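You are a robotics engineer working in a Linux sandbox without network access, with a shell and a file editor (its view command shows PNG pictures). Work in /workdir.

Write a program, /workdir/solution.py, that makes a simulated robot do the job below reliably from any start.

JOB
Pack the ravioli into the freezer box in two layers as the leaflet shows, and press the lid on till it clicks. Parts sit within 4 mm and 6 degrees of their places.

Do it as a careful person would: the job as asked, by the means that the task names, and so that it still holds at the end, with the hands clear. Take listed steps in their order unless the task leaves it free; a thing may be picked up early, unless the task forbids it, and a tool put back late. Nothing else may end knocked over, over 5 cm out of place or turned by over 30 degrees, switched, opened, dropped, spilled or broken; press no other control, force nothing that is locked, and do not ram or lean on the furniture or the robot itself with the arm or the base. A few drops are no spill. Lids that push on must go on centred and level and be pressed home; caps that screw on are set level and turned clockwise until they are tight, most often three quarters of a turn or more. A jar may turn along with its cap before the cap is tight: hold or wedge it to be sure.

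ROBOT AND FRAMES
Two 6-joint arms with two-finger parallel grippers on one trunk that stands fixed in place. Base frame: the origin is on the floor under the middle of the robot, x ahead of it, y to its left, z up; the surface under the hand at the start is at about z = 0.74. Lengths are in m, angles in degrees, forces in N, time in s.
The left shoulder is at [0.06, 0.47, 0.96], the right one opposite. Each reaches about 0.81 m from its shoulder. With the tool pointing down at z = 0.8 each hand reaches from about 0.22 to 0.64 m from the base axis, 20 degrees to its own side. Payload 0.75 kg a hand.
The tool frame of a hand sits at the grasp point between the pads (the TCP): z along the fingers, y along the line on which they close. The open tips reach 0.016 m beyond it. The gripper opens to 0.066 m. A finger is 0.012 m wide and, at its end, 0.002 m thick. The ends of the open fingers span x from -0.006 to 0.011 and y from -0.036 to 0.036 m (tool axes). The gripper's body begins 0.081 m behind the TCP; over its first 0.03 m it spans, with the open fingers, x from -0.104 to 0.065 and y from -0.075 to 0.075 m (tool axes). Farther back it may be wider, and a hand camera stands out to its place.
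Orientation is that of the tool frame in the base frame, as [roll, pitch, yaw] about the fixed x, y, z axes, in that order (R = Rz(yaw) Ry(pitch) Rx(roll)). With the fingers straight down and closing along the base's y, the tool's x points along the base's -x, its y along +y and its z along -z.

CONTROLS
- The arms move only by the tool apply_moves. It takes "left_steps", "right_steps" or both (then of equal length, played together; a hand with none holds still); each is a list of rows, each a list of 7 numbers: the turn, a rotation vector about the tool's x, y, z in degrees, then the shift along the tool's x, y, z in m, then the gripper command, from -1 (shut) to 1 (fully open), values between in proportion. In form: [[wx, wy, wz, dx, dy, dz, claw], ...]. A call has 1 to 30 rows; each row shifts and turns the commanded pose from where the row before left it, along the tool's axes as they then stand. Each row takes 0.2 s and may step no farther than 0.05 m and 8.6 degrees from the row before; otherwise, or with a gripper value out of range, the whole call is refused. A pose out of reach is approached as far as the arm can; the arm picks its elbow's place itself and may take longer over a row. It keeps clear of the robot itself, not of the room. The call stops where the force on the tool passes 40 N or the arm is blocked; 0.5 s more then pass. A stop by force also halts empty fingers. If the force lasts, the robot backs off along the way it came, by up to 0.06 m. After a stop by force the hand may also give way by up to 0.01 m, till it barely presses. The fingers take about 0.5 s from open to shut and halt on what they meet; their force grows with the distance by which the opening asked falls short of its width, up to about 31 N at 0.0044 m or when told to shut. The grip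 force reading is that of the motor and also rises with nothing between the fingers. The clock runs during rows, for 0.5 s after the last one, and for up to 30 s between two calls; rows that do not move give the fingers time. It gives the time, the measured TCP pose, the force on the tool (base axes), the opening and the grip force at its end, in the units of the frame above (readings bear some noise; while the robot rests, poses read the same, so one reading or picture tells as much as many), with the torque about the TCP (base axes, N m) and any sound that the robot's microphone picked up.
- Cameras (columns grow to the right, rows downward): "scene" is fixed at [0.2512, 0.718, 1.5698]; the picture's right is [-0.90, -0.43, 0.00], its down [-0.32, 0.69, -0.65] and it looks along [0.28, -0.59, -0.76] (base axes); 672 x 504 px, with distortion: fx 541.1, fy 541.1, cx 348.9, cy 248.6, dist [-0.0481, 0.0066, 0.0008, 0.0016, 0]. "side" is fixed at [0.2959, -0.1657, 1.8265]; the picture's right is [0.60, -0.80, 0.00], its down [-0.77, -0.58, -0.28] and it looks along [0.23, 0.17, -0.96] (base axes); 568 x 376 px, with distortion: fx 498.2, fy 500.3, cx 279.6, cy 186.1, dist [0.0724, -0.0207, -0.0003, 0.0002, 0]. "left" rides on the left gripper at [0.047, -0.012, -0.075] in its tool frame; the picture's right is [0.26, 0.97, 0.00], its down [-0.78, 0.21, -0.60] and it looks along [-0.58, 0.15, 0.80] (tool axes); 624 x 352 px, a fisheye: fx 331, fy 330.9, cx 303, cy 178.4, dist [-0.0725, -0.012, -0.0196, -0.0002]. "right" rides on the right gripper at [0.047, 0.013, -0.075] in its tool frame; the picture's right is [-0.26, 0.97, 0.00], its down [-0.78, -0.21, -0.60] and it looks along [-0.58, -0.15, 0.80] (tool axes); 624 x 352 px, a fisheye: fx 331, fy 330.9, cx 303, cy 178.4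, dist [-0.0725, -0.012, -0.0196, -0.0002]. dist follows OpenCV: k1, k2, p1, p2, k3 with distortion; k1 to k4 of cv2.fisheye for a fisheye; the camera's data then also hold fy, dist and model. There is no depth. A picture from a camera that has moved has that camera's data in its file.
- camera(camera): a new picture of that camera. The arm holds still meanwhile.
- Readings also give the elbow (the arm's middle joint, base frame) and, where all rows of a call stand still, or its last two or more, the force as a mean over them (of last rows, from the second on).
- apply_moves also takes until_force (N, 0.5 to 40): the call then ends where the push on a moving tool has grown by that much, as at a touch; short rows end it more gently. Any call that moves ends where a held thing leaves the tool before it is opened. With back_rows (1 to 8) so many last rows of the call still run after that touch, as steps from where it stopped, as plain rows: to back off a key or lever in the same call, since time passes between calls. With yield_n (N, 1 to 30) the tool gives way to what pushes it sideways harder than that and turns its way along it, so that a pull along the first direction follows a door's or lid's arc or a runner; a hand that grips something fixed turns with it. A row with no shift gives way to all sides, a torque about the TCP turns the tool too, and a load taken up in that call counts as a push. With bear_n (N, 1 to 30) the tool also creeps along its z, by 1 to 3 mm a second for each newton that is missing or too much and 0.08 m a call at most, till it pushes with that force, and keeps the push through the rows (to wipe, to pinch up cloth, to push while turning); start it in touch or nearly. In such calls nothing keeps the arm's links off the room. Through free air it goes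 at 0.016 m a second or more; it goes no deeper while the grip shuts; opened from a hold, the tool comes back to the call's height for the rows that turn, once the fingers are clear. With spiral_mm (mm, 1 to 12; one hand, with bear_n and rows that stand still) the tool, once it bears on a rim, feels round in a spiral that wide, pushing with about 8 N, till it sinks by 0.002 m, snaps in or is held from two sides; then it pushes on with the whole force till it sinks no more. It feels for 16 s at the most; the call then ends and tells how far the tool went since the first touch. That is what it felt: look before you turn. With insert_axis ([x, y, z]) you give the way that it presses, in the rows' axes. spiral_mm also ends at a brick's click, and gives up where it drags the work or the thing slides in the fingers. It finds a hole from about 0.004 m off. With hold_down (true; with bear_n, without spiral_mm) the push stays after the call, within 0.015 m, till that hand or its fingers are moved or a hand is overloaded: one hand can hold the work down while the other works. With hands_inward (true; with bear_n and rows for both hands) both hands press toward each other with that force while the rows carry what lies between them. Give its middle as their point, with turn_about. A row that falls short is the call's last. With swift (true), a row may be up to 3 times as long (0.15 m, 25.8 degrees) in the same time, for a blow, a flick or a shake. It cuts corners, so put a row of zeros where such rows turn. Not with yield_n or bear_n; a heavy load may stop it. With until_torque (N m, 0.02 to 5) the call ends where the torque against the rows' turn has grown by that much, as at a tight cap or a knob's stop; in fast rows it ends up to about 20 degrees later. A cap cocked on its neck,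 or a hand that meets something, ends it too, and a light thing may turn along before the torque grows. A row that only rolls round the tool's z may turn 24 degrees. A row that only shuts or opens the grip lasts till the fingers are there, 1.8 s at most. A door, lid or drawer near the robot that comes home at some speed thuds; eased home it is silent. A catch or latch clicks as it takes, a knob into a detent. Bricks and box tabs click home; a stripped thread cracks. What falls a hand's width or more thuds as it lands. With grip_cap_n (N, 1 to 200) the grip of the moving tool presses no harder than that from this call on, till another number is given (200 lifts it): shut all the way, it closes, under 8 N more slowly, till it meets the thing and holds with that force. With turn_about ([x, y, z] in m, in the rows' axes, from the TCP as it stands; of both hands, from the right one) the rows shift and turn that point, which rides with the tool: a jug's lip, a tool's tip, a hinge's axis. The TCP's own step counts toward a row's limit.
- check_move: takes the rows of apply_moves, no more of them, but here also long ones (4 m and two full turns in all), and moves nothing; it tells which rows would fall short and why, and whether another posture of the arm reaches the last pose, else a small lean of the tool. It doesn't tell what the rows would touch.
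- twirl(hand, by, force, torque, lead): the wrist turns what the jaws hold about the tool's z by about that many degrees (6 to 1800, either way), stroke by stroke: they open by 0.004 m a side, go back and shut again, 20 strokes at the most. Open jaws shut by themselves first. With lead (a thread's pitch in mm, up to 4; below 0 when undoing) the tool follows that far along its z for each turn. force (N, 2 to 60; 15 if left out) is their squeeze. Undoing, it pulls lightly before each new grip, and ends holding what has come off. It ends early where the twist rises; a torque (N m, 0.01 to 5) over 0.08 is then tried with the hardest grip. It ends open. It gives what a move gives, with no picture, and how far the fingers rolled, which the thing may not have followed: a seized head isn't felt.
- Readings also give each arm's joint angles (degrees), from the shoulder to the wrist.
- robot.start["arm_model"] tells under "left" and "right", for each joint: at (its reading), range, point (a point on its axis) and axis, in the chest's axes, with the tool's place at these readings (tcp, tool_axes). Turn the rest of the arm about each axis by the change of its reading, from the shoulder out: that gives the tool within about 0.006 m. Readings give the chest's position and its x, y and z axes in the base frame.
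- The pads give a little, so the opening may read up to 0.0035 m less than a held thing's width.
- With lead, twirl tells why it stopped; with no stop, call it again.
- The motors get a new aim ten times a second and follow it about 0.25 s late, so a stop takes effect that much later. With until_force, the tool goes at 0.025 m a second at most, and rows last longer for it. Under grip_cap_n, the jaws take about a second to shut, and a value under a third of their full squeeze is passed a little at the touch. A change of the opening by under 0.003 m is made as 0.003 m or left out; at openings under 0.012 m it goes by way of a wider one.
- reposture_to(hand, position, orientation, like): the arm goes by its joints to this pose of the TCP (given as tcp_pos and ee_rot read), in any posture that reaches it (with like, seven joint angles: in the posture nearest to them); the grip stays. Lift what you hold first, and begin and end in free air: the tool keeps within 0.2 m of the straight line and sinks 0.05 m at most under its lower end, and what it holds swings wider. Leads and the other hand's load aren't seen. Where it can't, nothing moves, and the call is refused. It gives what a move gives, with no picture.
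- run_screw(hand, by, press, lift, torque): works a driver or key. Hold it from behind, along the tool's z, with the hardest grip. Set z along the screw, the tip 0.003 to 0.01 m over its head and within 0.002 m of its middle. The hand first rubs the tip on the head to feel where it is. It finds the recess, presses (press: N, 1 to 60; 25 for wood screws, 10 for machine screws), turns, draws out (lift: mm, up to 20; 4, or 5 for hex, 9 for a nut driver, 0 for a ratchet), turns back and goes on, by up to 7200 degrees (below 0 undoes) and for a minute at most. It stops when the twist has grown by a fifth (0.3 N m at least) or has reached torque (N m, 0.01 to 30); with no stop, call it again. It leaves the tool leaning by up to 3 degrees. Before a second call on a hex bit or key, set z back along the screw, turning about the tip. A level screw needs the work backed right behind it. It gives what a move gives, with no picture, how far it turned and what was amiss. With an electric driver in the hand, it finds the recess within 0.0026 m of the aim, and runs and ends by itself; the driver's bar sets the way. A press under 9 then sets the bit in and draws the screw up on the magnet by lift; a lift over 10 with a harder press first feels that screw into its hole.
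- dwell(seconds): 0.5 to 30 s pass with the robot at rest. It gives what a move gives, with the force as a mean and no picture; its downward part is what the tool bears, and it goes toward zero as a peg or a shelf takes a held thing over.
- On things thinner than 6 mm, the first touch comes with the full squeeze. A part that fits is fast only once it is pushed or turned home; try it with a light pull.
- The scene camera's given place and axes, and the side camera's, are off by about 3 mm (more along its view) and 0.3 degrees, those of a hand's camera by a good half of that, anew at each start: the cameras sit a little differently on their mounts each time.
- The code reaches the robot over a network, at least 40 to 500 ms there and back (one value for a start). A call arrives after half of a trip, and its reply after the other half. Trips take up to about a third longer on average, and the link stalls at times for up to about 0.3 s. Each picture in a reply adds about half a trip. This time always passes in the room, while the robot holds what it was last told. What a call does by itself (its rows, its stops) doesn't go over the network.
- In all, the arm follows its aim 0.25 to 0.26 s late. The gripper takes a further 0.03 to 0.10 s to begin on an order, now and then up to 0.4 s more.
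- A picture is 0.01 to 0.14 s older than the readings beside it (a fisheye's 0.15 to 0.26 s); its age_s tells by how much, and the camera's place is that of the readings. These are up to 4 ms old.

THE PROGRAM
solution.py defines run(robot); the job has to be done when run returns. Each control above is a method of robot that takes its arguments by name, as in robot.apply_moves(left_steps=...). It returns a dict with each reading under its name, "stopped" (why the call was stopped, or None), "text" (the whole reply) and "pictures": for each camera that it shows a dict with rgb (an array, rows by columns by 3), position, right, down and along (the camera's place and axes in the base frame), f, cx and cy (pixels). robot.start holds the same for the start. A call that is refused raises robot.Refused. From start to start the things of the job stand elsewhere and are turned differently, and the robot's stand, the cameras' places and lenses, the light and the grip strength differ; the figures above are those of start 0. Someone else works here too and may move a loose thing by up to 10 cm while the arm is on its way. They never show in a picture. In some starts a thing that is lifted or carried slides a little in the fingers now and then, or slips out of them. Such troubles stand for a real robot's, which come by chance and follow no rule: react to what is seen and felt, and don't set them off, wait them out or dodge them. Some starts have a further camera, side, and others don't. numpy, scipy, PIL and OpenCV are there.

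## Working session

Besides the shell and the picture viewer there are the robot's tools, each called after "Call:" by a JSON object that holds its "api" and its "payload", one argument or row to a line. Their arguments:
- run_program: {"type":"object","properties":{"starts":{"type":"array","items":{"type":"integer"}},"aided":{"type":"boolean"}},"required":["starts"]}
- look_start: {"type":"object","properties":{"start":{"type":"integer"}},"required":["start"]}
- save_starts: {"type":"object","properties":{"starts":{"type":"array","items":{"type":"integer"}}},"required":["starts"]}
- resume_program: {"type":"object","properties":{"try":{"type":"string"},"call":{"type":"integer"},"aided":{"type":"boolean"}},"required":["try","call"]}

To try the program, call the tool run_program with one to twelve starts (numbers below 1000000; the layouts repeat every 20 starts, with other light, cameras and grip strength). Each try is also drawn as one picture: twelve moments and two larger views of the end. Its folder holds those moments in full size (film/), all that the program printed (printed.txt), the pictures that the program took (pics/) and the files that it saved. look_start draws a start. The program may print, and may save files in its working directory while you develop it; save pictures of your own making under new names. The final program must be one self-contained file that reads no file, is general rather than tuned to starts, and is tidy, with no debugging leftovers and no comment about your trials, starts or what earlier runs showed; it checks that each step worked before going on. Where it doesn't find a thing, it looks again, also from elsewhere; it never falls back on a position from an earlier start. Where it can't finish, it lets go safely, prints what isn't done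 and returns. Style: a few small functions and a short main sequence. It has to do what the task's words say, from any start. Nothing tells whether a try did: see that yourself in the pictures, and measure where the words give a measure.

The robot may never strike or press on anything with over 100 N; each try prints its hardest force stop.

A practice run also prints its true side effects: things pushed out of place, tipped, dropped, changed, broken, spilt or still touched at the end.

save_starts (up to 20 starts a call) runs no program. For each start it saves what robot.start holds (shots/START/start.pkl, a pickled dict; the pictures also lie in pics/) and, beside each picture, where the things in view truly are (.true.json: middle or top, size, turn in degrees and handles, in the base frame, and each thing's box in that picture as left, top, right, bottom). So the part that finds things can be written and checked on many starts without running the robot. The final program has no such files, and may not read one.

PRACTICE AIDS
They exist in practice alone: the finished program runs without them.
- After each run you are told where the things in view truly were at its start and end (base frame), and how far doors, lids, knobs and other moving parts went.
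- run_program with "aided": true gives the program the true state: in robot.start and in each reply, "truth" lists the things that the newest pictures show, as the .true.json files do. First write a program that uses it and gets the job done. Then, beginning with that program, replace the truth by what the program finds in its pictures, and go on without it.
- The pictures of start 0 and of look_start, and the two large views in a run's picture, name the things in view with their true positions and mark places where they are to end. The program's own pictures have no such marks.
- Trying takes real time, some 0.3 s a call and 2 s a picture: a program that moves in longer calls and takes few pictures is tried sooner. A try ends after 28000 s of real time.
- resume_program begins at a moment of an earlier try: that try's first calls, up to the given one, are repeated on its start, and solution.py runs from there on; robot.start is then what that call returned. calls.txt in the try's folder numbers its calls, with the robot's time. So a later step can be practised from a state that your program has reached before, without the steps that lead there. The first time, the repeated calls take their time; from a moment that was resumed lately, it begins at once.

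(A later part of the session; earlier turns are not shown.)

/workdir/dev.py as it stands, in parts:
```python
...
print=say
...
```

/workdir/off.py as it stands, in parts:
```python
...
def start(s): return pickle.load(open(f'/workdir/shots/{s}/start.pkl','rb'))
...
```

```bash
cd /workdir && python3 - <<'EOF'
import cv2,glob,numpy as np
F=[f for f in sorted(glob.glob('runs/031_start223/pics/*_right.png'),key=lambda f:int(f.split('/')[-1].split('_')[0])) if 20<=int(f.split('/')[-1].split('_')[0])<=77]
T=[]
for f in F[:15]:
    a=cv2.resize(cv2.imread(f),(374,211),interpolation=cv2.INTER_AREA); cv2.putText(a,f.split('/')[-1][:3],(3,16),0,0.55,(0,255,255),2); T.append(a)
while len(T)%5: T.append(T[0]*0)
cv2.imwrite('v/a.png',np.vstack([np.hstack(T[i:i+5]) for i in range(0,len(T),5)]))
EOF
awk '$4=="camera"{printf "%s ",$1}' runs/031_start223/calls.txt | cut -c1-200; echo
cat > solution.py <<'EOF'
def run(robot):
    print(robot.start['right_tcp_pos'], robot.start['right_ee_rot'], robot.start['right_force'])
    for cam in ('right','side'):
        for t in robot.camera(camera=cam)['truth']:
            if 'divider' in t['name'] or t['name']=='freezer box': print(cam,t['name'],t['centre'],t['yaw'],t['tilt'],t['foot_top_z'])
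EOF
```

```text
3 5 7 17 19 21 30 32 34 36 40 42 44 47 56 58 60 62 64 70 72 74 77 84 86 88 90 92 96 98 100 103 110 112 114 117 128 130 132 138 147 149 151 154 162 164 166 169 177 179 182 184 186 188 190 193 197 206 2
```

Call:
{"api": "resume_program", "payload": {
  "try": "031_start223",
  "call": 106,
  "aided": true
}}

```text
start 223: the program ran to its end; ended at 185 s after 2 calls; force stops 0; side effects: fb cross0 is still touched; picture: runs/033_start223/film.png
truly, at the start (base frame, m): freezer box middle [0.526, -0.173, 0.779], turned 63.0 degrees; long divider middle [0.35, -0.15, 0.763], turned -90.0 degrees; short divider middle [0.395, -0.072, 0.763], turned -90.0 degrees; short divider middle [0.395, -0.228, 0.763], turned -90.0 degrees; box shelf middle [0.397, -0.41, 0.765], turned -88.0 degrees; orange raviolo middle [0.364, 0.3, 0.757], turned 172.0 degrees; orange raviolo middle [0.303, -0.03, 0.757], turned 105.0 degrees; orange raviolo middle [0.527, 0.274, 0.761], turned -10.0 degrees; orange raviolo middle [0.559, 0.018, 0.761], turned 84.0 degrees; orange raviolo middle [0.445, 0.304, 0.756], turned -118.0 degrees; orange raviolo middle [0.66, 0.214, 0.749], turned -173.0 degrees; green raviolo middle [0.319, 0.188, 0.761], turned 17.0 degrees; pink raviolo middle [0.446, 0.019, 0.761], turned -26.0 degrees; green raviolo middle [0.616, 0.086, 0.761], turned -109.0 degrees; green raviolo middle [0.348, 0.057, 0.761], turned -13.0 degrees; pink raviolo middle [0.447, 0.184, 0.761], turned -178.0 degrees
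truly, at the end (base frame, m): freezer box middle [0.539, -0.455, 0.779], turned 87.0 degrees; long divider middle [0.538, -0.456, 0.767], turned -93.0 degrees; short divider middle [0.541, -0.419, 0.778], turned 178.0 degrees; short divider middle [0.537, -0.486, 0.767], turned -3.0 degrees; box shelf middle [0.397, -0.41, 0.765], turned -88.0 degrees; orange raviolo middle [0.364, 0.3, 0.757], turned 171.0 degrees; orange raviolo middle [0.303, -0.03, 0.757], turned 105.0 degrees; orange raviolo middle [0.527, 0.274, 0.761], turned -10.0 degrees; orange raviolo middle [0.559, 0.018, 0.761], turned 84.0 degrees; orange raviolo middle [0.445, 0.305, 0.756], turned -118.0 degrees; orange raviolo middle [0.66, 0.214, 0.749], turned -173.0 degrees; green raviolo middle [0.319, 0.188, 0.761], turned 17.0 degrees; pink raviolo middle [0.446, 0.019, 0.761], turned -26.0 degrees; green raviolo middle [0.616, 0.086, 0.761], turned -109.0 degrees; green raviolo middle [0.348, 0.057, 0.761], turned -13.0 degrees; pink raviolo middle [0.447, 0.184, 0.761], turned -178.0 degrees
[0.5244, -0.4191, 0.7976] [179.4, -1.8, 175.9] [0.1, 0.0, 0.8]
right freezer box [0.539, -0.455, 0.779] 87.0 0 [0.752, 0.806]
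right long divider [0.538, -0.456, 0.767] -93.0 0 [0.756, 0.778]
right short divider [0.541, -0.419, 0.778] 178.0 8 [0.758, 0.798]
right short divider [0.537, -0.486, 0.767] -3.0 0 [0.756, 0.778]
side freezer box [0.539, -0.455, 0.779] 87.0 0 [0.752, 0.806]
side long divider [0.538, -0.456, 0.767] -93.0 0 [0.756, 0.778]
side short divider [0.541, -0.419, 0.778] 178.0 8 [0.758, 0.798]
side short divider [0.537, -0.486, 0.767] -3.0 0 [0.756, 0.778]
```

```bash
cd /workdir && cp old/final_031.py solution.py && python3 -m py_compile solution.py && wc solution.py && ls runs | tail -5 && ls old
```

```text
 1145  6821 53683 solution.py
031_start221
031_start222
031_start223
032_start223
033_start223
final_028.py
final_031.py
src1
src10
src11
src12
src2
src3
src4
src5
src6
src7
src7b
src8
src9
```

```bash
cd /workdir && sed -n 1,400p solution.py
```

```text
"""Pack the ravioli into the freezer box in two layers, and press the lid on.

The right hand brings the box near and fits every part; the left hand passes it the ravioli. Things are found
by fitting their outlines to the hands' pictures, and each step is checked and, if need be, done again.
Lengths are in m, and poses are 4 x 4 matrices in the base frame, unless said otherwise.
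"""
import time
from collections import namedtuple
from contextlib import suppress
from itertools import chain, islice, product

import cv2
import numpy as np
from numpy.linalg import inv, norm
from scipy.linalg import block_diag
from scipy.optimize import least_squares
from scipy.spatial.transform import Rotation

UP = np.array([0.0, 0.0, 1.0])


# ---------------------------------------------------------------- geometry

def turn(vector):
    """Rotation matrix of a rotation vector (radians)."""
    return cv2.Rodrigues(np.asarray(vector, float))[0]


def rotvec(R):
    return Rotation.from_matrix(R).as_rotvec()


def frame(place=(0, 0, 0), yaw=0.0, R=None):
    T = np.eye(4)
    T[:3, :3] = turn(UP * np.radians(yaw)) if R is None else R
    T[:3, 3] = place
    return T


def apply(T, points):
    return np.asarray(points) @ T[:3, :3].T + T[:3, 3]


def wrap(angle, period=360):
    return (angle + period / 2) % period - period / 2


def bearing(vector):
    return np.degrees(np.arctan2(vector[1], vector[0]))


def yaw_of(T):
    return bearing(T[:3, 0])


def half_turns(T, other):
    return abs(wrap(yaw_of(T) - yaw_of(other))) / 180


def raised(T, height):
    return frame(UP * height) @ T


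def upright(T):
    return frame(T[:3, 3], yaw_of(T))


def nudged(T, change):
    """A pose after a small change: three numbers of shift, then three of turn about its own origin."""
    return frame(T[:3, 3] + change[:3], R=turn(change[3:]) @ T[:3, :3])


def lever(offset):
    """Carries a small change over to a point at this offset."""
    return np.block([[np.eye(3), np.cross(offset, np.eye(3))], [np.zeros((3, 3)), np.eye(3)]])


def doubt(shift, turning):
    """Covariance of a small change, from its spreads along the axes (mm) and about them (degrees)."""
    return np.diag(np.r_[np.ones(3) * shift / 1000, np.ones(3) * np.radians(turning)] ** 2)


def hand_at(tip, heading, lean=0.0):
    """Pose of the fingertips pointing down; the camera looks towards the heading, as do leaning fingers."""
    R = turn(UP * np.radians(heading)) @ turn([0, -np.radians(lean), 0]) @ np.diag([-1.0, 1.0, -1.0])
    return frame(tip, R=R)


def heading_of(T):
    return bearing(T[:3, 1]) - 90


# ---------------------------------------------------------------- shapes of the things (mm)

TABLE_Z, BOARD_Z = 0.740, 0.752


def slab(length, width, levels, radius=0.0):
    """Corners of a block with rounded upright edges; levels lists (height, inset)."""
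    angle = np.radians(np.add.outer([0, 90, 180, 270], [0, 30, 60, 90]).ravel())
    signs = np.repeat([[1, 1], [-1, 1], [-1, -1], [1, -1]], 4, axis=0)
    rings = []
    for z, inset in levels:
        r = max(radius - inset, 0)
        ring = signs * (np.array([length, width]) / 2 - inset - r) + r * np.c_[np.cos(angle), np.sin(angle)]
        rings.append(np.c_[ring, np.full(16, z)])
    return np.unique(np.vstack(rings).round(6), axis=0) / 1000


def turned(*profile):
    """Points of a round body; the profile lists (radius, height)."""
    angle = np.linspace(0, 2 * np.pi, 32, endpoint=False)
    return np.vstack([np.c_[r * np.cos(angle), r * np.sin(angle), np.full(32, z)] for r, z in profile]) / 1000


class Shape:
    """A thing as convex parts of one colour, and how thick it is where the fingers hold it.

    Its frame is at the middle of its foot, with x along its length.
    """

    def __init__(self, name, colour, hold, *parts, mouth=None):
        self.name, self.colour, self.hold, self.parts, self.mouth = name, colour, hold / 1000, parts, mouth
        self.size = np.ptp(np.vstack(parts), axis=0)
        self.round, self.thin, self.broad = self.size[0] < 0.05, self.size[1] < 0.01, self.size[1] > 0.1


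BOARD = Shape("board", "wood", 0, slab(320, 880, [(-12, 0), (0, 0)], 10))
BOX = Shape("box", "white", 2.5, slab(192, 132, [(0, 0), (54, 0)], 6), mouth=slab(187, 127, [(54, 0)], 3.5))
SHELF = Shape("shelf", "white", 4, slab(183, 123, [(0, 0), (12, 0)], 3), slab(60, 4, [(0, 0), (26, 0)]))
LID = Shape("lid", "blue", 14, slab(199, 139, [(0, 0), (7, 0), (9, 1), (10, 3)], 7),
            slab(70, 14, [(10, 0), (25, 0)], 2))
LONG = Shape("long divider", "blue", 3, slab(184, 3, [(0, 0), (22, 0)]))
SHORT = Shape("short divider", "blue", 3, slab(124, 3, [(0, 0), (22, 0)]))
RAVIOLI = {colour: Shape(colour + " raviolo", colour, 33, turned((22.3, 0), (22.3, 2)),
                         turned((16.7, 2), (16.7, 9), (15.6, 12), (13, 14.8), (8, 16.6), (1, 17)))
           for colour in ("orange", "pink", "green")}


def silhouette(points, eye):
    """Corners of a convex part's outline as seen from the eye, and the outward normals of its sides."""
    rays = (points - eye) / norm(points - eye, axis=1, keepdims=True)
    ahead = rays.mean(0) / norm(rays.mean(0))
    flat = rays @ np.linalg.svd(ahead[None])[2][1:].T / np.maximum(rays @ ahead, 0.02)[:, None]
    corners = points[cv2.convexHull(flat.astype(np.float32), returnPoints=False)[:, 0]]
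    normals = np.cross(corners - eye, np.roll(corners, -1, 0) - eye)
    normals /= norm(normals, axis=1, keepdims=True) + 1e-15
    return corners, normals * -np.sign((normals @ ahead).sum())


def outline(parts, pose, eye, spacing):
    """Evenly spaced points on a thing's outline, with their outward normals."""
    hulls, found = [silhouette(apply(pose, part), eye) for part in parts], []
    for corners, normals in hulls:
        sides = np.roll(corners, -1, 0) - corners
        run = np.r_[0, np.cumsum(norm(sides, axis=1) + 1e-12)]
        along = np.arange(spacing / 2, run[-1], spacing)
        k = np.searchsorted(run, along) - 1
        points = corners[k] + sides[k] * ((along - run[k]) / np.diff(run)[k])[:, None]
        free = np.ones(len(points), bool)
        for other, planes in hulls:
            free &= other is corners or ((points - eye) @ planes.T).max(1) > 0.0008
        found.append(np.c_[points, normals[k]][free])
    return np.hsplit(np.vstack(found), 2)


# ---------------------------------------------------------------- seeing

CUES = {  # weights of log red, green and blue, and the range that tells the colour from its surroundings
    "wood": ((1, 0, -1), -0.03, 0.4), "white": ((-1.8, 0, 1.8), -0.6, 0.3), "light": ((0.2, 0.3, 0.3), -0.8, 1),
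    "blue": ((-0.6, 0, 0.6), 0.03, 1), "orange": ((0.8, 0, -0.8), 0.38, 1), "pink": ((0.6, -0.95, 0.35), 0.05, 1),
    "green": ((-0.7, 1.3, -0.6), 0.1, 1), "plain blue": ((-0.8, 0, 0.8), -1, 1), "plain dark": ((-1, 0, 0.3), -2, 2)}


def camera_pose(picture):
    return frame(picture["position"], R=turn(rotvec(np.array([picture[k] for k in ("right", "down", "along")]).T)))


class View:
    """A picture and the pose that it was taken from. The robot's own dark parts count as unseen."""

    def __init__(self, picture, pose=None):
        self.picture, self.pose = picture, camera_pose(picture) if pose is None else pose
        self.rgb = cv2.GaussianBlur(picture["rgb"].astype(np.float32), (0, 0), 0.8)
        self.log = np.log(self.rgb + 12)
        bright = self.rgb.max(2)
        white = np.median(self.log[self.rgb.min(2) >= np.percentile(self.rgb.min(2), 90)], axis=0)
        self.log -= white
        dark = (bright < 0.4 * np.percentile(bright, 90)) & (np.ptp(self.log, axis=2) < 0.4)
        dark = cv2.morphologyEx(dark.astype(np.uint8), cv2.MORPH_OPEN, np.ones((7, 7), np.uint8))
        self.unseen = cv2.dilate(dark, np.ones((7, 7), np.uint8)) > 0
        self.cues = {}

    @property
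    def eye(self):
        return self.pose[:3, 3]

    def project(self, points):
        x, y, z = np.moveaxis((points - self.eye) @ self.pose[:3, :3], -1, 0)
        pic, r = self.picture, np.hypot(x, y) + 1e-12
        angle, d = np.arctan2(r, z), pic["dist"]
        if pic["model"] == "fisheye":
            k = angle * np.polyval([*d[::-1], 1], np.minimum(angle, 1.15) ** 2) / r
        else:
            plain = np.tan(np.minimum(angle, 1.0))
            k = plain * np.polyval([d[1], d[0], 1], plain ** 2) / r
        return np.stack([x * k * pic["f"] + pic["cx"], y * k * pic["fy"] + pic["cy"]], -1)

    def cover(self, parts, pose):
        """The pixels that convex parts at this pose cover, with a margin."""
        cover = np.zeros(self.unseen.shape, np.uint8)
        for part in parts:
            cv2.fillPoly(cover, [self.project(outline([part], pose, self.eye, 0.002)[0]).round().astype(np.int32)], 1)
        return cv2.dilate(cover, np.ones((13, 13), np.uint8)) > 0

    def hide(self, shape, pose):
        self.unseen, self.cues = self.unseen | self.cover(shape.parts, pose), {}

    def sample(self, colour, pixels):
        """How much of a colour there is at these pixels; nan where they are unseen."""
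        if colour not in self.cues:
            weights, low, high = CUES[colour]
            cue = (np.exp(self.log) if "plain" in colour else self.log) @ weights
            cue = np.minimum(cue, 0.8 - cue) if colour == "white" else cue  # white is neither warm nor blue
            self.cues[colour] = np.where(self.unseen, np.nan, np.clip(cue, low, high)).astype(np.float32)
        return cv2.remap(self.cues[colour], pixels.astype(np.float32), None, cv2.INTER_LINEAR, borderValue=np.nan)


def candidates(view, shape, around, span, turns=range(-90, 90, 6), cell=0.004):
    """Level poses within the span (x, y) of a pose, best first, where the outline has colour contrast."""
    half, rim = np.ceil(np.array(span) / cell).astype(int), int(norm(shape.size) / 2 / cell) + 4
    grid = np.stack(np.meshgrid(*[np.arange(-n - rim, n + rim + 1, 0.5) * cell for n in half], [0], indexing="ij"), -1)
    layers, scores, turns = {}, [], [0] if shape.round else turns

    def window(height, offset):
        if height not in layers:
            pixels = view.project(apply(around, grid[:, :, 0] + UP * height))
            layers[height] = cv2.pyrDown(view.sample(shape.colour, pixels))
        i, j = np.round(offset[:2] / cell).astype(int) + rim
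        return layers[height][i:i + 2 * half[0] + 1, j:j + 2 * half[1] + 1]

    for yaw in turns:
        points, normals = outline(shape.parts, frame(yaw=yaw), apply(inv(around), view.eye), norm(shape.size) / 24)
        steps = normals * 1.2 * cell / norm(normals[:, :2], axis=1, keepdims=True)
        contrast = np.array([window(z, p - step) - window(z, p + step)
                             for p, step, z in zip(points, steps, np.round(points[:, 2] / 0.006) * 0.006)])
        seen = np.isfinite(contrast).sum(0)
        scores.append(np.nansum(np.clip(contrast, -0.1, 0.15), 0) / (0.15 * (seen + 0.3 * len(points))))
    scores = np.array(scores)
    while scores.max() > 0.15:
        k, i, j = np.unravel_index(scores.argmax(), scores.shape)
        yield around @ frame([*(([i, j] - half) * cell), 0], turns[k])
        scores[max(k - 3, 0):k + 4, max(i - 6, 0):i + 7, max(j - 6, 0):j + 7] = 0


def edges(view, shape, pose, reach):
    """Outline points, their normals in the picture, and the edge strength at offsets along these normals."""
    points, normals = outline(shape.parts, pose, view.eye, min(0.004, norm(shape.size) / 40))
    outer = len(points)
    if shape.mouth is not None:
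        inner, outward = outline([shape.mouth], pose, view.eye, 0.004)
        points, normals = np.r_[points, inner], np.r_[normals, -outward]
    pixels = view.project(points)
    tangents = view.project(points + 1e-4 * np.cross(normals, points - view.eye)) - pixels
    across = tangents[:, ::-1] * (1, -1) / norm(tangents, axis=1, keepdims=True)
    across *= np.sign(((view.project(points + 1e-4 * normals) - pixels) * across).sum(1))[:, None]
    offsets = np.arange(-reach - 1, reach + 1.1, 0.5)
    lines = pixels[:, None] + offsets[:, None] * across[:, None]

    def fall(cue):
        values = view.sample(cue, lines)
        return values[:, :-4] - values[:, 4:]

    drop = fall(shape.colour)
    if shape.colour == "white":  # a white rim also shows by being lighter than what lies beside it
        lighter = np.maximum(2 * fall("light"), 0) * (apply(inv(pose), points)[:, 2:] > 0.011)
        drop = np.r_[(drop + lighter)[:outer], 1.5 * lighter[outer:]]
    if shape.colour == "blue":  # blur shifts a dark edge on the log scale, but not on the plain one
        flank = shape.thin and abs(apply(inv(pose), view.eye)[1]) > 0.03  # it is more dark than blue
        shade = np.exp(-1.25 * np.nan_to_num(view.sample("light", lines)).mean(1, keepdims=True))
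        plain = shade * fall("plain dark" if flank else "plain blue")
        drop = np.where(cv2.dilate(np.nan_to_num(drop), np.ones((1, 13))) > 0.04, plain, drop)
    strength = np.maximum(cv2.blur(np.nan_to_num(drop), (1, 3)) - 0.035, 0) ** 2
    strength /= strength.max(1, keepdims=True) + 0.004
    return points, across, strength, np.isfinite(drop[:, 2 * reach])


Fit = namedtuple("Fit", "pose share change doubt")


def fit(view, shape, guess, prior):
    """Draw the outline onto the picture's edges, as far as the guess's covariance (prior) allows.

    Gives the pose, the share of the outline that agrees, the change from the guess and its covariance.
    """
    change, firmness = np.zeros(6), inv(prior)
    for width in (12, 8, 5, 3, 2, 1.5):
        pose, reach = nudged(guess, change), int(2 * width + 1)
        points, across, strength, seen = edges(view, shape, pose, reach)
        offsets = np.arange(-reach, reach + 0.1, 0.5)
        moved = [view.project(apply(nudged(pose, nudge) @ inv(pose), points)) for nudge in np.eye(6) * 1e-5]
        slopes = ((np.array(moved) - view.project(points)) * across).sum(2).T / 1e-5
        step = np.zeros(6)
        for _ in range(4):
            pull = strength * np.exp(-0.5 * ((offsets - (slopes @ step)[:, None]) / width) ** 2)
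            gaps, best = pull @ offsets / (pull.sum(1) + 1e-9), pull.max(1)
            weights = best / (best + 0.15) * 25 / ((seen.sum() + 20) * (0.5 + width ** 2))
            left = inv(slopes.T * weights @ slopes + firmness)
            step = left @ (slopes.T * weights @ gaps - firmness @ change)
        change = change + step
    agree = seen & (best > 0.3) & (abs(gaps - slopes @ step) < 1.2)
    return Fit(nudged(guess, change), agree.sum() / (0.75 * seen.sum() + 0.25 * len(seen)), change, left)


# ---------------------------------------------------------------- arms

TIP = frame((0.0035, 0, 0.016))     # middle of the fingertips in the tool frame
WRIST = (-0.0035, 0, -0.216)        # the wrist, seen from the fingertips
REACH = 0.597                       # from shoulder to wrist
OPEN = 0.066
CLEAR_Z = 0.855                     # fingertips this high pass over everything on the board
JOINTS = [0, 1, 3, 4, 5, 6]         # those of the seven readings that move
PLAY = np.radians([0.18, 1.6, 1.0, 0.42, 0.55, 0.3])  # dead band of each joint, from its friction
ERRORS = block_diag(np.diag(np.radians([0.8, 0.6, 0.6, 1.8, 1.8, 2.2]) ** 2), doubt(1.2, 0.3))


class Trouble(Exception):
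    """An attempt at a step has failed."""


class Arm:
    """One arm. Its poses are those of the fingertips.

    The offsets of its six joints and of its tool are learnt from every view, by a Kalman filter whose
    covariance also covers the poses of the box and of the part at hand.
    """

    def __init__(self, robot, side, board):
        self.robot, self.side, self.board = robot, side, board
        model, chest = robot.start["arm_model"][side], np.array(robot.start["chest position"])
        self.zero = np.radians(model["at"])[JOINTS]
        self.points = np.array(model["point"])[JOINTS] + chest
        self.axes = [axis / norm(axis) for axis in np.array(model["axis"])[JOINTS]]
        self.tool = frame(model["tcp"] + chest, R=turn(rotvec(np.array(model["tool_axes"]).T)))
        self.shoulder = self.points[1]
        self.errors, self.covariance = np.zeros(12), block_diag(ERRORS, np.zeros((12, 12)))
        self.slack, self.claw, self.heard = np.zeros(6), 1.0, ""
        self.load = self.held = None  # the thing in the fingers, and its pose seen from them
        self.take(robot.start)
        self.mount = inv(self.forward(self.joints)[0]) @ camera_pose(robot.start["pictures"][side])
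        self.mount_errors = []

    def take(self, reply):
        self.reply, self.heard = reply, self.heard + (reply.get("heard") or "")
        R = Rotation.from_euler("xyz", reply[self.side + "_ee_rot"], degrees=True).as_matrix()
        self.width, self.push = reply[self.side + "_width"], reply[self.side + "_force"][2]
        rough = np.radians(reply[self.side + "_joint angles"])[JOINTS]
        self.joints = self.solve(frame(reply[self.side + "_tcp_pos"], R=R), rough)

    @property
    def fingers(self):
        return nudged(np.eye(4), self.errors[6:]) @ TIP

    @property
    def pose(self):
        return self.forward(self.joints + self.errors[:6])[0] @ self.fingers

    @property
    def blinkered(self):
        """Whether a broad load leaves the camera only a view to the side."""
        return bool(self.load) and self.load.shape.broad

    def slopes(self, point):
        """How a point that rides with the hand changes with each of the arm's offsets."""
        T, jacobian = self.forward(self.joints + self.errors[:6])
        return lever(point - T[:3, 3]) @ np.c_[jacobian, block_diag(T[:3, :3], T[:3, :3])]

    def forward(self, joints):
        T, lines = np.eye(4), []
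        for axis, point, angle in zip(self.axes, self.points, joints - self.zero):
            lines.append((T[:3, :3] @ axis, apply(T, point)))
            R = turn(axis * angle)
            T = T @ frame(point - R @ point, R=R)
        T = T @ self.tool
        axes, points = np.moveaxis(np.array(lines), 1, 0)
        return T, np.c_[np.cross(axes, T[:3, 3] - points), axes].T

    def solve(self, goal, joints):
        for _ in range(5):
            T, jacobian = self.forward(joints)
            error = np.r_[goal[:3, 3] - T[:3, 3], rotvec(goal[:3, :3] @ T[:3, :3].T)]
            joints = joints + np.linalg.solve(jacobian, error)
        return joints

    def stretch(self, pose):
        """The way from shoulder to wrist for this pose."""
        return apply(pose, WRIST) - self.shoulder

    def twist(self, pose):
        """The roll of the wrist for this pose, in degrees."""
```

```bash
cd /workdir && sed -n 400,780p solution.py
```

```text
        """The roll of the wrist for this pose, in degrees."""
        return wrap(heading_of(pose) - bearing(self.stretch(pose)))

    def bend(self, pose):
        """The angle by which the fingers point below the line of the forearm for this pose, in degrees."""
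        stretch = self.stretch(pose)
        dip = np.arccos(min(norm(stretch) / (REACH + 0.009), 1)) - np.arcsin(stretch[2] / norm(stretch))
        return np.degrees(np.arcsin(-np.r_[np.sin(dip) * stretch[:2] / norm(stretch[:2]), np.cos(dip)] @ pose[:3, 2]))

    def strain(self, *poses):
        """0 where the poses are easy; over 1 where one is too far, or has the wrist too twisted or too straight."""
        return max(max((norm(self.stretch(pose)) - REACH + 0.05) / 0.045, (abs(self.twist(pose)) - 130) / 31,
                       (25 - self.bend(pose)) / 22, 0) for pose in poses)

    def path(self, start, goal, speed):
        """An eased straight path, a pose a row, that turns the wrist the way round that it can go."""
        swing = self.twist(goal) - self.twist(start) + wrap(bearing(self.stretch(goal)) - bearing(self.stretch(start)))
        tilt = rotvec(start[:3, :3].T @ turn(UP * np.radians(-swing)) @ goal[:3, :3])
        way = goal[:3, 3] - start[:3, 3]
        rows = max(norm(way) / (0.2 * speed), (abs(swing) + np.degrees(norm(tilt))) / min(5.0, 50 * speed))
        count = np.arange(1, rows + (1.6 if rows > 1 else 1.01))
        steps = np.minimum(np.minimum(count, count[::-1]), 2.5)
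        for t in np.cumsum(steps) / steps.sum():
            pose = frame(start[:3, 3] + t * way, R=turn(UP * np.radians(t * swing)) @ start[:3, :3] @ turn(t * tilt))
            stretch = self.stretch(pose)
            yield frame(stretch * min(0, REACH / norm(stretch) - 1)) @ pose

    def send(self, rows, **options):
        for k in range(0, len(rows), 30):
            steps = [[float(v) for v in (*row, self.claw)] for row in rows[k:k + 30]]
            try:
                self.take(self.robot.apply_moves(**{self.side + "_steps": steps}, **options))
            except self.robot.Refused as refusal:
                raise Trouble(f"a move was refused: {refusal}") from refusal
            stopped = self.reply["stopped"] or ""
            if self.load and (self.width < 0.4 * self.load.shape.hold or "left the tool" in stopped):
                self.load.dropped = True
                raise Trouble(f"the {self.unload().shape.name} slipped out of the fingers")
            if stopped and not options:
                raise Trouble(f"the {self.side} arm met something")

    def unload(self):
        thing, self.load = self.load, None
        thing.put(self.pose @ self.held)
        thing.span = min(thing.span, 0.06)
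        return thing

    def move(self, *goals, speed=0.13, gain=1.0, **options):
        """Go through the poses; a joint that reverses is given its dead band on top. Gives the joints' overshoot."""
        rows, start, joints, offsets = [], self.pose, self.joints, self.errors[:6]
        aim = self.forward(joints + self.slack * PLAY / 2)[0]
        for goal in goals:
            for pose in self.path(start, goal, speed):
                change = gain * (self.solve(pose @ inv(self.fingers), joints + offsets) - offsets - joints)
                joints, self.slack = joints + change, np.clip(self.slack + 22 * change / PLAY, -1, 1)
                step = inv(aim) @ (aim := self.forward(joints + self.slack * PLAY / 2)[0])
                rows.append(np.r_[np.degrees(rotvec(step[:3, :3])), step[:3, 3]])
            start = goal
        self.send(rows, **options)
        return self.joints - joints

    def travel(self, goal):
        """Go to a pose, over the top of everything unless it is close by."""
        ends = [self.pose, goal]
        if norm((goal - self.pose)[:2, 3]) < 0.025 and abs(self.twist(goal) - self.twist(self.pose)) < 20:
            ends = []
        self.move(*[raised(T, CLEAR_Z - T[2, 3]) for T in ends if T[2, 3] < CLEAR_Z], goal)

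    def miss(self, goal):
        """How far the hand is from a pose: height counts less, and a degree as much as 1.5 mm."""
        pose = self.pose
        return max(norm((goal - pose)[:3, 3] * (1, 1, 0.6)), 0.085 * norm(rotvec(pose[:3, :3].T @ goal[:3, :3])))

    def ease(self, goal, within=0.0009, tries=10):
        """Go slowly to a pose, and correct what the soft joints have left, a little less strictly each time."""
        self.move(goal, speed=0.04)
        for k in range(tries):
            if self.push > 12:
                raise Trouble(f"something holds the {self.side} hand up")
            if self.miss(goal) > within + 0.00008 * k:
                overshoot = self.move(goal, gain=0.85)
                self.slack = np.clip(self.slack - 2 * overshoot / PLAY, -1, 1)

    def grip(self, opening, **options):
        self.claw = 2 * opening / OPEN - 1 if opening < OPEN - 0.005 else 1
        self.send(np.zeros((2, 6)), **options)

    def view(self):
        time.sleep(0.3)  # a picture is older than its readings, so the arm must have been at rest
        picture = self.robot.camera(camera=self.side)["pictures"][self.side]
        self.joints = self.solve(camera_pose(picture) @ inv(self.mount), self.joints)
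        self.covariance[:12, :12] += 0.0003 * ERRORS
        if self.width > OPEN - 0.001:
            self.mount_errors += mount_error(View(picture, self.mount), self.width)
        view = hand_view(picture, frame(np.median(self.mount_errors or [(0, 0, 0)], axis=0)) @ self.mount, self.width)
        view.pose = self.pose @ inv(TIP) @ view.pose
        return view


def hand_view(picture, mount, width):
    """A view in the tool frame. Dark patches count as unseen only at the fingers and the lens's rim."""
    view = View(picture, mount)
    tip, root = product((-3, 11), (-1, 3), [17]), product((-48, 36), (-1, 85), [-64])
    finger = np.array([*tip, *root]) / 1000 + (0, width / 2, 0)
    rows, columns = np.indices(view.unseen.shape)
    rim = np.hypot(columns - picture["cx"], rows - picture["cy"]) > 0.9 * picture["f"]
    view.unseen &= rim | view.cover([finger, finger * (1, -1, 1)], np.eye(4))
    return view


def mount_error(view, width):
    """How far the camera sits off its place, from the open fingertips in a view in the tool frame; [] if unclear."""
    corners, tips = np.array([(0.0085, -width / 2, 0.016), (0.0085, width / 2, 0.016)]), []
    for corner, pixel in zip(corners, view.project(corners)):
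        outward = view.project(corner + np.array([3, -3 * np.sign(corner[1]), 10]) * 1e-4) - pixel
        patch = cv2.getRectSubPix(view.rgb.max(2), (45, 45), tuple(pixel))
        dark, light = np.percentile(patch, [3, 50])
        spots = np.argwhere(patch < dark + 0.35 * (light - dark))[:, ::-1] - 22
        if light < 2 * dark or not len(spots):
            return []
        tips.append(pixel + spots[np.argsort(spots @ outward)[-3:]].mean(0) + 0.7 * outward / norm(outward))
    found = least_squares(lambda error: (view.project(corners - error) - tips).ravel(), np.zeros(3), method="lm")
    return [found.x] if found.cost < 3 and norm(found.x @ view.pose[:3, :3] / (0.006, 0.006, 0.014)) < 1 else []


# ---------------------------------------------------------------- finding, taking and setting down

TOLERANCE = 0.0035  # the most that a part may be seen off its place


class Thing:
    """A thing of the job, with the pose where an arm has seen it last, and how far from there to search."""

    def __init__(self, arm, shape, pose, span=0.15):
        self.arm, self.shape, self.span, self.failed_grasps, self.dropped = arm, shape, span, [], False
        self.slot = np.s_[12:18] if shape is BOX else np.s_[18:24]
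        self.put(pose)

    def floor(self, pose):
        return BOARD_Z if inset(self.arm, pose) > 0 else TABLE_Z

    def lies_flat(self, pose):
        return inset(self.arm, pose) > (0.03 if self.shape.round else 0)

    @property
    def base(self):
        """The frame that grasps are given in. A round thing's tilt is too unsure to be followed."""
        return upright(self.pose) if self.shape.round else self.pose

    def may_be_at(self, pose):
        return True

    def put(self, pose, arm=None):
        """Note that the thing is now about here, and which arm is to see to it."""
        self.arm, self.seen, self.vagueness = arm or self.arm, False, np.inf
        self.pose, self.arm.covariance = self.afresh(pose)

    def afresh(self, pose):
        """The resting pose and the filter's covariance if the thing has newly come about here."""
        rest, covariance = frame((*pose[:2, 3], self.floor(pose)), yaw_of(pose)), self.arm.covariance.copy()
        height, roll, pitch = ((0.6, 0.15, 0.15) if self.lies_flat(pose) and not self.dropped else
                               (6, 12, 12) if self.shape.round else (20, 5, 15) if self.dropped else (6, 2, 3))
        axes = block_diag(rest[:3, :3], rest[:3, :3])
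        covariance[self.slot] = covariance[:, self.slot] = 0
        covariance[self.slot, self.slot] = axes @ doubt((12, 12, height), (roll, pitch, 5)) @ axes.T
        return rest, covariance

    def shaken(self):
        """The filter's covariance if the thing has been bumped."""
        covariance, tippy = self.arm.covariance.copy(), self.shape.round
        covariance[self.slot, self.slot] += doubt((4, 4, 2), (8, 8, 2)) if tippy else doubt((4, 4, 0), (0, 0, 2))
        return covariance

    def spot(self, view, span, turns):
        """Measure the thing where it was, or else within the span. Tells whether it is seen."""
        arm, tries, unsure = self.arm, [], 0 if self.seen else 0.12
        others = filter(self.may_be_at, candidates(view, self.shape, self.afresh(self.pose)[0], span, turns))
        in_place = [(self.pose, arm.covariance, unsure), (self.pose, self.shaken(), unsure + 0.06)]
        elsewhere = ((*self.afresh(other), 0.15) for other in islice(others, 8))
        for guess, covariance, handicap in chain(in_place, elsewhere):
            slopes = np.c_[-arm.slopes(guess[:3, 3]), np.eye(24)[self.slot, 12:]]
            prior = slopes @ covariance @ slopes.T + (doubt(2.5, 0.8) if arm.blinkered else doubt(0.3, 0.2))
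            found = fit(view, self.shape, guess, prior)
            likely = found.change[:3] @ inv(prior[:3, :3]) @ found.change[:3] < 16 and self.may_be_at(found.pose)
            if likely and found.share > 0.28 + 2.2 * handicap and norm((found.pose - self.pose)[:2, 3]) < 1.3 * span[0]:
                gain = covariance @ slopes.T @ inv(prior)
                tries.append((found.share - handicap, guess, gain @ found.change, np.trace(found.doubt[:2, :2]) ** 0.5,
                              covariance - gain @ (prior - found.doubt) @ gain.T))
                if tries[-1][0] > 0.72:
                    break
        if tries:
            _, guess, change, self.vagueness, arm.covariance = max(tries, key=lambda entry: entry[0])
            self.pose, self.seen, arm.errors = nudged(guess, change[self.slot]), True, arm.errors + change[:12]
        return bool(tries)


class Part(Thing):
    """A thing that has its place in or on the box."""

    def __init__(self, shape, pose, box, place, span=0.13):
        self.box, self.place, self.packed = box, place, False
        self.tolerance, self.drift = 0.002 if shape.round else TOLERANCE, np.zeros(3)
        super().__init__(box.arm, shape, pose, span)

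    def inside(self, pose):
        return (abs(apply(inv(self.box.pose), pose[:3, 3])) < BOX.size / 2)[:2].all()

    def floor(self, pose):
        return self.box.pose[2, 3] + self.place[2, 3] if self.inside(pose) else super().floor(pose)

    def lies_flat(self, pose):
        """A divider may stick in its guides."""
        return not self.shape.thin if self.inside(pose) else super().lies_flat(pose)

    def may_be_at(self, pose):
        """What lies elsewhere in the box is packed already."""
        return self.shape.broad or not self.inside(pose) or gap(self.shape, pose, self.pose) < 0.032

    @property
    def misfit(self):
        return inv(self.box.pose @ self.place) @ self.pose

    def is_home(self):
        off = self.misfit
        shift = off[:2, 3] * (0.5 if self.shape.thin else 1, 1)  # the guides hide a divider's ends
        askew = not self.shape.round and abs(wrap(yaw_of(off), 180)) > 4
        return norm(shift) < self.tolerance and abs(off[2, 3]) < 0.003 and norm(off[:2, 2]) < 0.07 and not askew


def gap(shape, pose, other):
    """How far the corners of a thing lie apart between two poses; height counts half."""
    corners = np.zeros((1, 3)) if shape.round else shape.parts[0]
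    return norm((apply(pose, corners) - apply(other, corners)) * (1, 1, 0.5), axis=1).max()


def find_board(robot):
    """The board's pose from the first pictures, or else from new ones; None if no camera shows it."""
    for again, name in product((False, True), ("scene", "side", "left", "right")):
        if name in robot.start["pictures"]:
            reply = robot.camera(camera=name) if again else robot.start
            view, tilt = View(reply["pictures"][name]), 3 if name in ("left", "right") else 0.3
            guesses = candidates(view, BOARD, frame((0.47, 0, BOARD_Z)), (0.2, 0.3), range(-21, 22, 3), 0.008)
            fits = [fit(view, BOARD, guess, doubt((20, 20, 4), (tilt, tilt, 3))) for guess in islice(guesses, 4)]
            if fits and (best := max(fits, key=lambda found: found.share)).share > 0.5:
                return frame((*best.pose[:2, 3], BOARD_Z), yaw_of(best.pose))
    return None


def inset(arm, pose):
    """How far a place lies inside the edge of the board."""
    return (BOARD.size / 2 - abs(apply(inv(arm.board), pose[:3, 3])))[:2].min()


def look(arm):
    """A view from the hand. What the hand holds is measured in it, and then left out."""
    view = arm.view()
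    if arm.load:
        camera, view.pose, reach = view.pose, inv(arm.pose) @ view.pose, lever(arm.held[:3, 3])
        firm, slid = (fit(view, arm.load.shape, arm.held, reach @ spread @ reach.T)
                      for spread in (doubt((0.8, 0.3, 0.6), (0.2, 0.5, 0.2)), doubt((4, 0.5, 4), (0.5, 8, 0.5))))
        arm.held, view.pose = (slid if slid.share > max(firm.share + 0.08, 0.35) else firm).pose, camera
        view.hide(arm.load.shape, arm.pose @ arm.held)
    return view


def look_at(arm, *things):
    """Measure anew things that should still be where they were."""
    view = look(arm)
    for thing in things:
        if not thing.spot(view, 0.55 * thing.shape.size[:2] + 0.01, range(-12, 13, 4)):
            raise Trouble(f"the {thing.shape.name} is not where it was")


def survey(arm, place, swing=0, distance=0.17, back=0.0):
    """Go where the hand's camera overlooks a place: ahead of it, or beside a broad thing that it holds."""
    aside, line = (-25, (-0.13, 0.26, 0.16)) if arm.blinkered else (0, (-0.42 * distance - back, 0, 0.9 * distance))
    sight = hand_at((0, 0, 0), bearing(place[:3, 3] - arm.shoulder) + aside + swing)
    arm.travel(frame(place[:3, 3] - sight[:3, :3] @ line) @ sight)


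def overlook(arm, thing, swing=0, farther=0.0):
    """Survey a thing; a thin one across its length, at its nearer end."""
    place = thing.pose
    if thing.shape.thin:
        place = place @ frame((np.sign(apply(inv(place), arm.shoulder)[0]) * (thing.shape.size[0] / 2 - 0.04), 0, 0))
        swing += np.clip(wrap(yaw_of(place) + 90 - bearing(place[:3, 3] - arm.shoulder), 180), -45, 45)
    survey(arm, place, swing, 0.11 + 0.4 * thing.span + farther, 0.6 * farther)


def find(arm, thing, again=True):
    """Search around where a thing was seen last, from several sides if need be."""
    if again:
        thing.put(thing.pose, arm)
    for swing, wider in ((0, 0), (45, 0.03), (-45, 0.03), (20, 0.1), (-20, 0.1), (0, 0.03)):
        farther = 0 if thing.seen else wider
        overlook(arm, thing, swing, farther)
        if thing.spot(look(arm), (thing.span + farther,) * 2, range(-90, 90, 6)):
            thing.span = min(thing.span, 0.15)
            if thing.vagueness < 0.003:
                return
    thing.span = 0.3
    raise Trouble(f"the {thing.shape.name} was not found")


def approach(arm, thing, stance):
    """Bring the hand to a stance, given in the thing's frame, till it sees the thing where it expects it."""
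    for _ in range(4):
        before = thing.pose
        if arm.strain(thing.base @ stance) > 1.2:
            raise Trouble(f"the {thing.shape.name} is out of reach")
        arm.travel(thing.base @ stance)
        look_at(arm, thing)
        if gap(thing.shape, before, thing.pose) < 0.012:
            return
    raise Trouble(f"the {thing.shape.name} could not be located")


def easiest(arm, options):
    """Of (cost, poses, choice) options, the choice that is cheap and whose poses the arm reaches well."""
    def total(option):
        strain = arm.strain(*option[1])
        return option[0] + strain ** 2 + 100 * max(strain - 1, 0)
    return min(options, key=total)[2]


def rib_grasps(height, offsets=(0,), leans=range(-15, 31, 5)):
    """Costs and poses of the hand on an upright rib along the x of a thing."""
    return [(abs(lean) / 20, frame(yaw=end) @ hand_at((offset, 0, height), 0, lean))
            for offset, end, lean in product(offsets, (0, 180), leans)]


def reaches(arm, thing, grasps):
    return min(arm.strain(thing.base @ grasp) for _, grasp in grasps) <= 1


def choose_grasp(arm, thing, grasps, goals=None):
    """A cheap grasp, unlike those that failed, with which the hand also gets the thing to one of the goals."""
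    pose = thing.base
    grasps = [(cost + sum(norm(grasp - old) < 0.4 for old in thing.failed_grasps), grasp) for cost, grasp in grasps]
    return easiest(arm, [(cost + half_turns(pose, goal), [pose @ grasp, goal @ grasp], grasp)
                         for (cost, grasp), goal in product(grasps, goals or [pose])])


def pick(arm, thing, grasps, goals=None):
    """Close in on a thing, looking twice on the way, and grip it: a raviolo gently, and inside its flange."""
    grasp = choose_grasp(arm, thing, grasps, goals)
    approach(arm, thing, raised(grasp, 0.055))
    if thing.shape.round:
        arm.grip(0.04)
    approach(arm, thing, raised(grasp, 0.018))
    thing.failed_grasps.append(grasp)
    arm.ease(thing.base @ grasp, 0.0015, 3)
    arm.grip(0, grip_cap_n=3 if thing.shape.round else 31)
    if not 0.5 * thing.shape.hold < arm.width < thing.shape.hold + 0.002:
        raise Trouble(f"the {thing.shape.name} was not gripped")
    thing.failed_grasps, thing.dropped = [], False
    off = inv(arm.pose) @ thing.pose @ grasp  # the pads square the thing up, all but this much in their plane
    arm.load, arm.held = thing, frame(off[:3, 3] * (1, 0, 1), R=turn(rotvec(off[:3, :3]) * (0, 1, 0))) @ inv(grasp)
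    if thing.shape.round:
        arm.held[1, 3] = 0


def lift(arm):
    arm.move(raised(arm.pose, 0.03), speed=0.04)
    look(arm)


def let_go(arm, room=0.02, rise=0.06):
    """Open by this much, draw the fingers up, and open them fully."""
    if arm.load:
        arm.unload()
    arm.grip(arm.width + room)
    arm.move(raised(arm.pose, rise), speed=0.06)
    arm.grip(OPEN)


def set_down(arm, pose, height=None):
    """Carry the held thing to a free place, high up or at this height."""
    goal = pose @ inv(arm.held)
    if height is None:
        arm.travel(raised(goal, 0.02))
```

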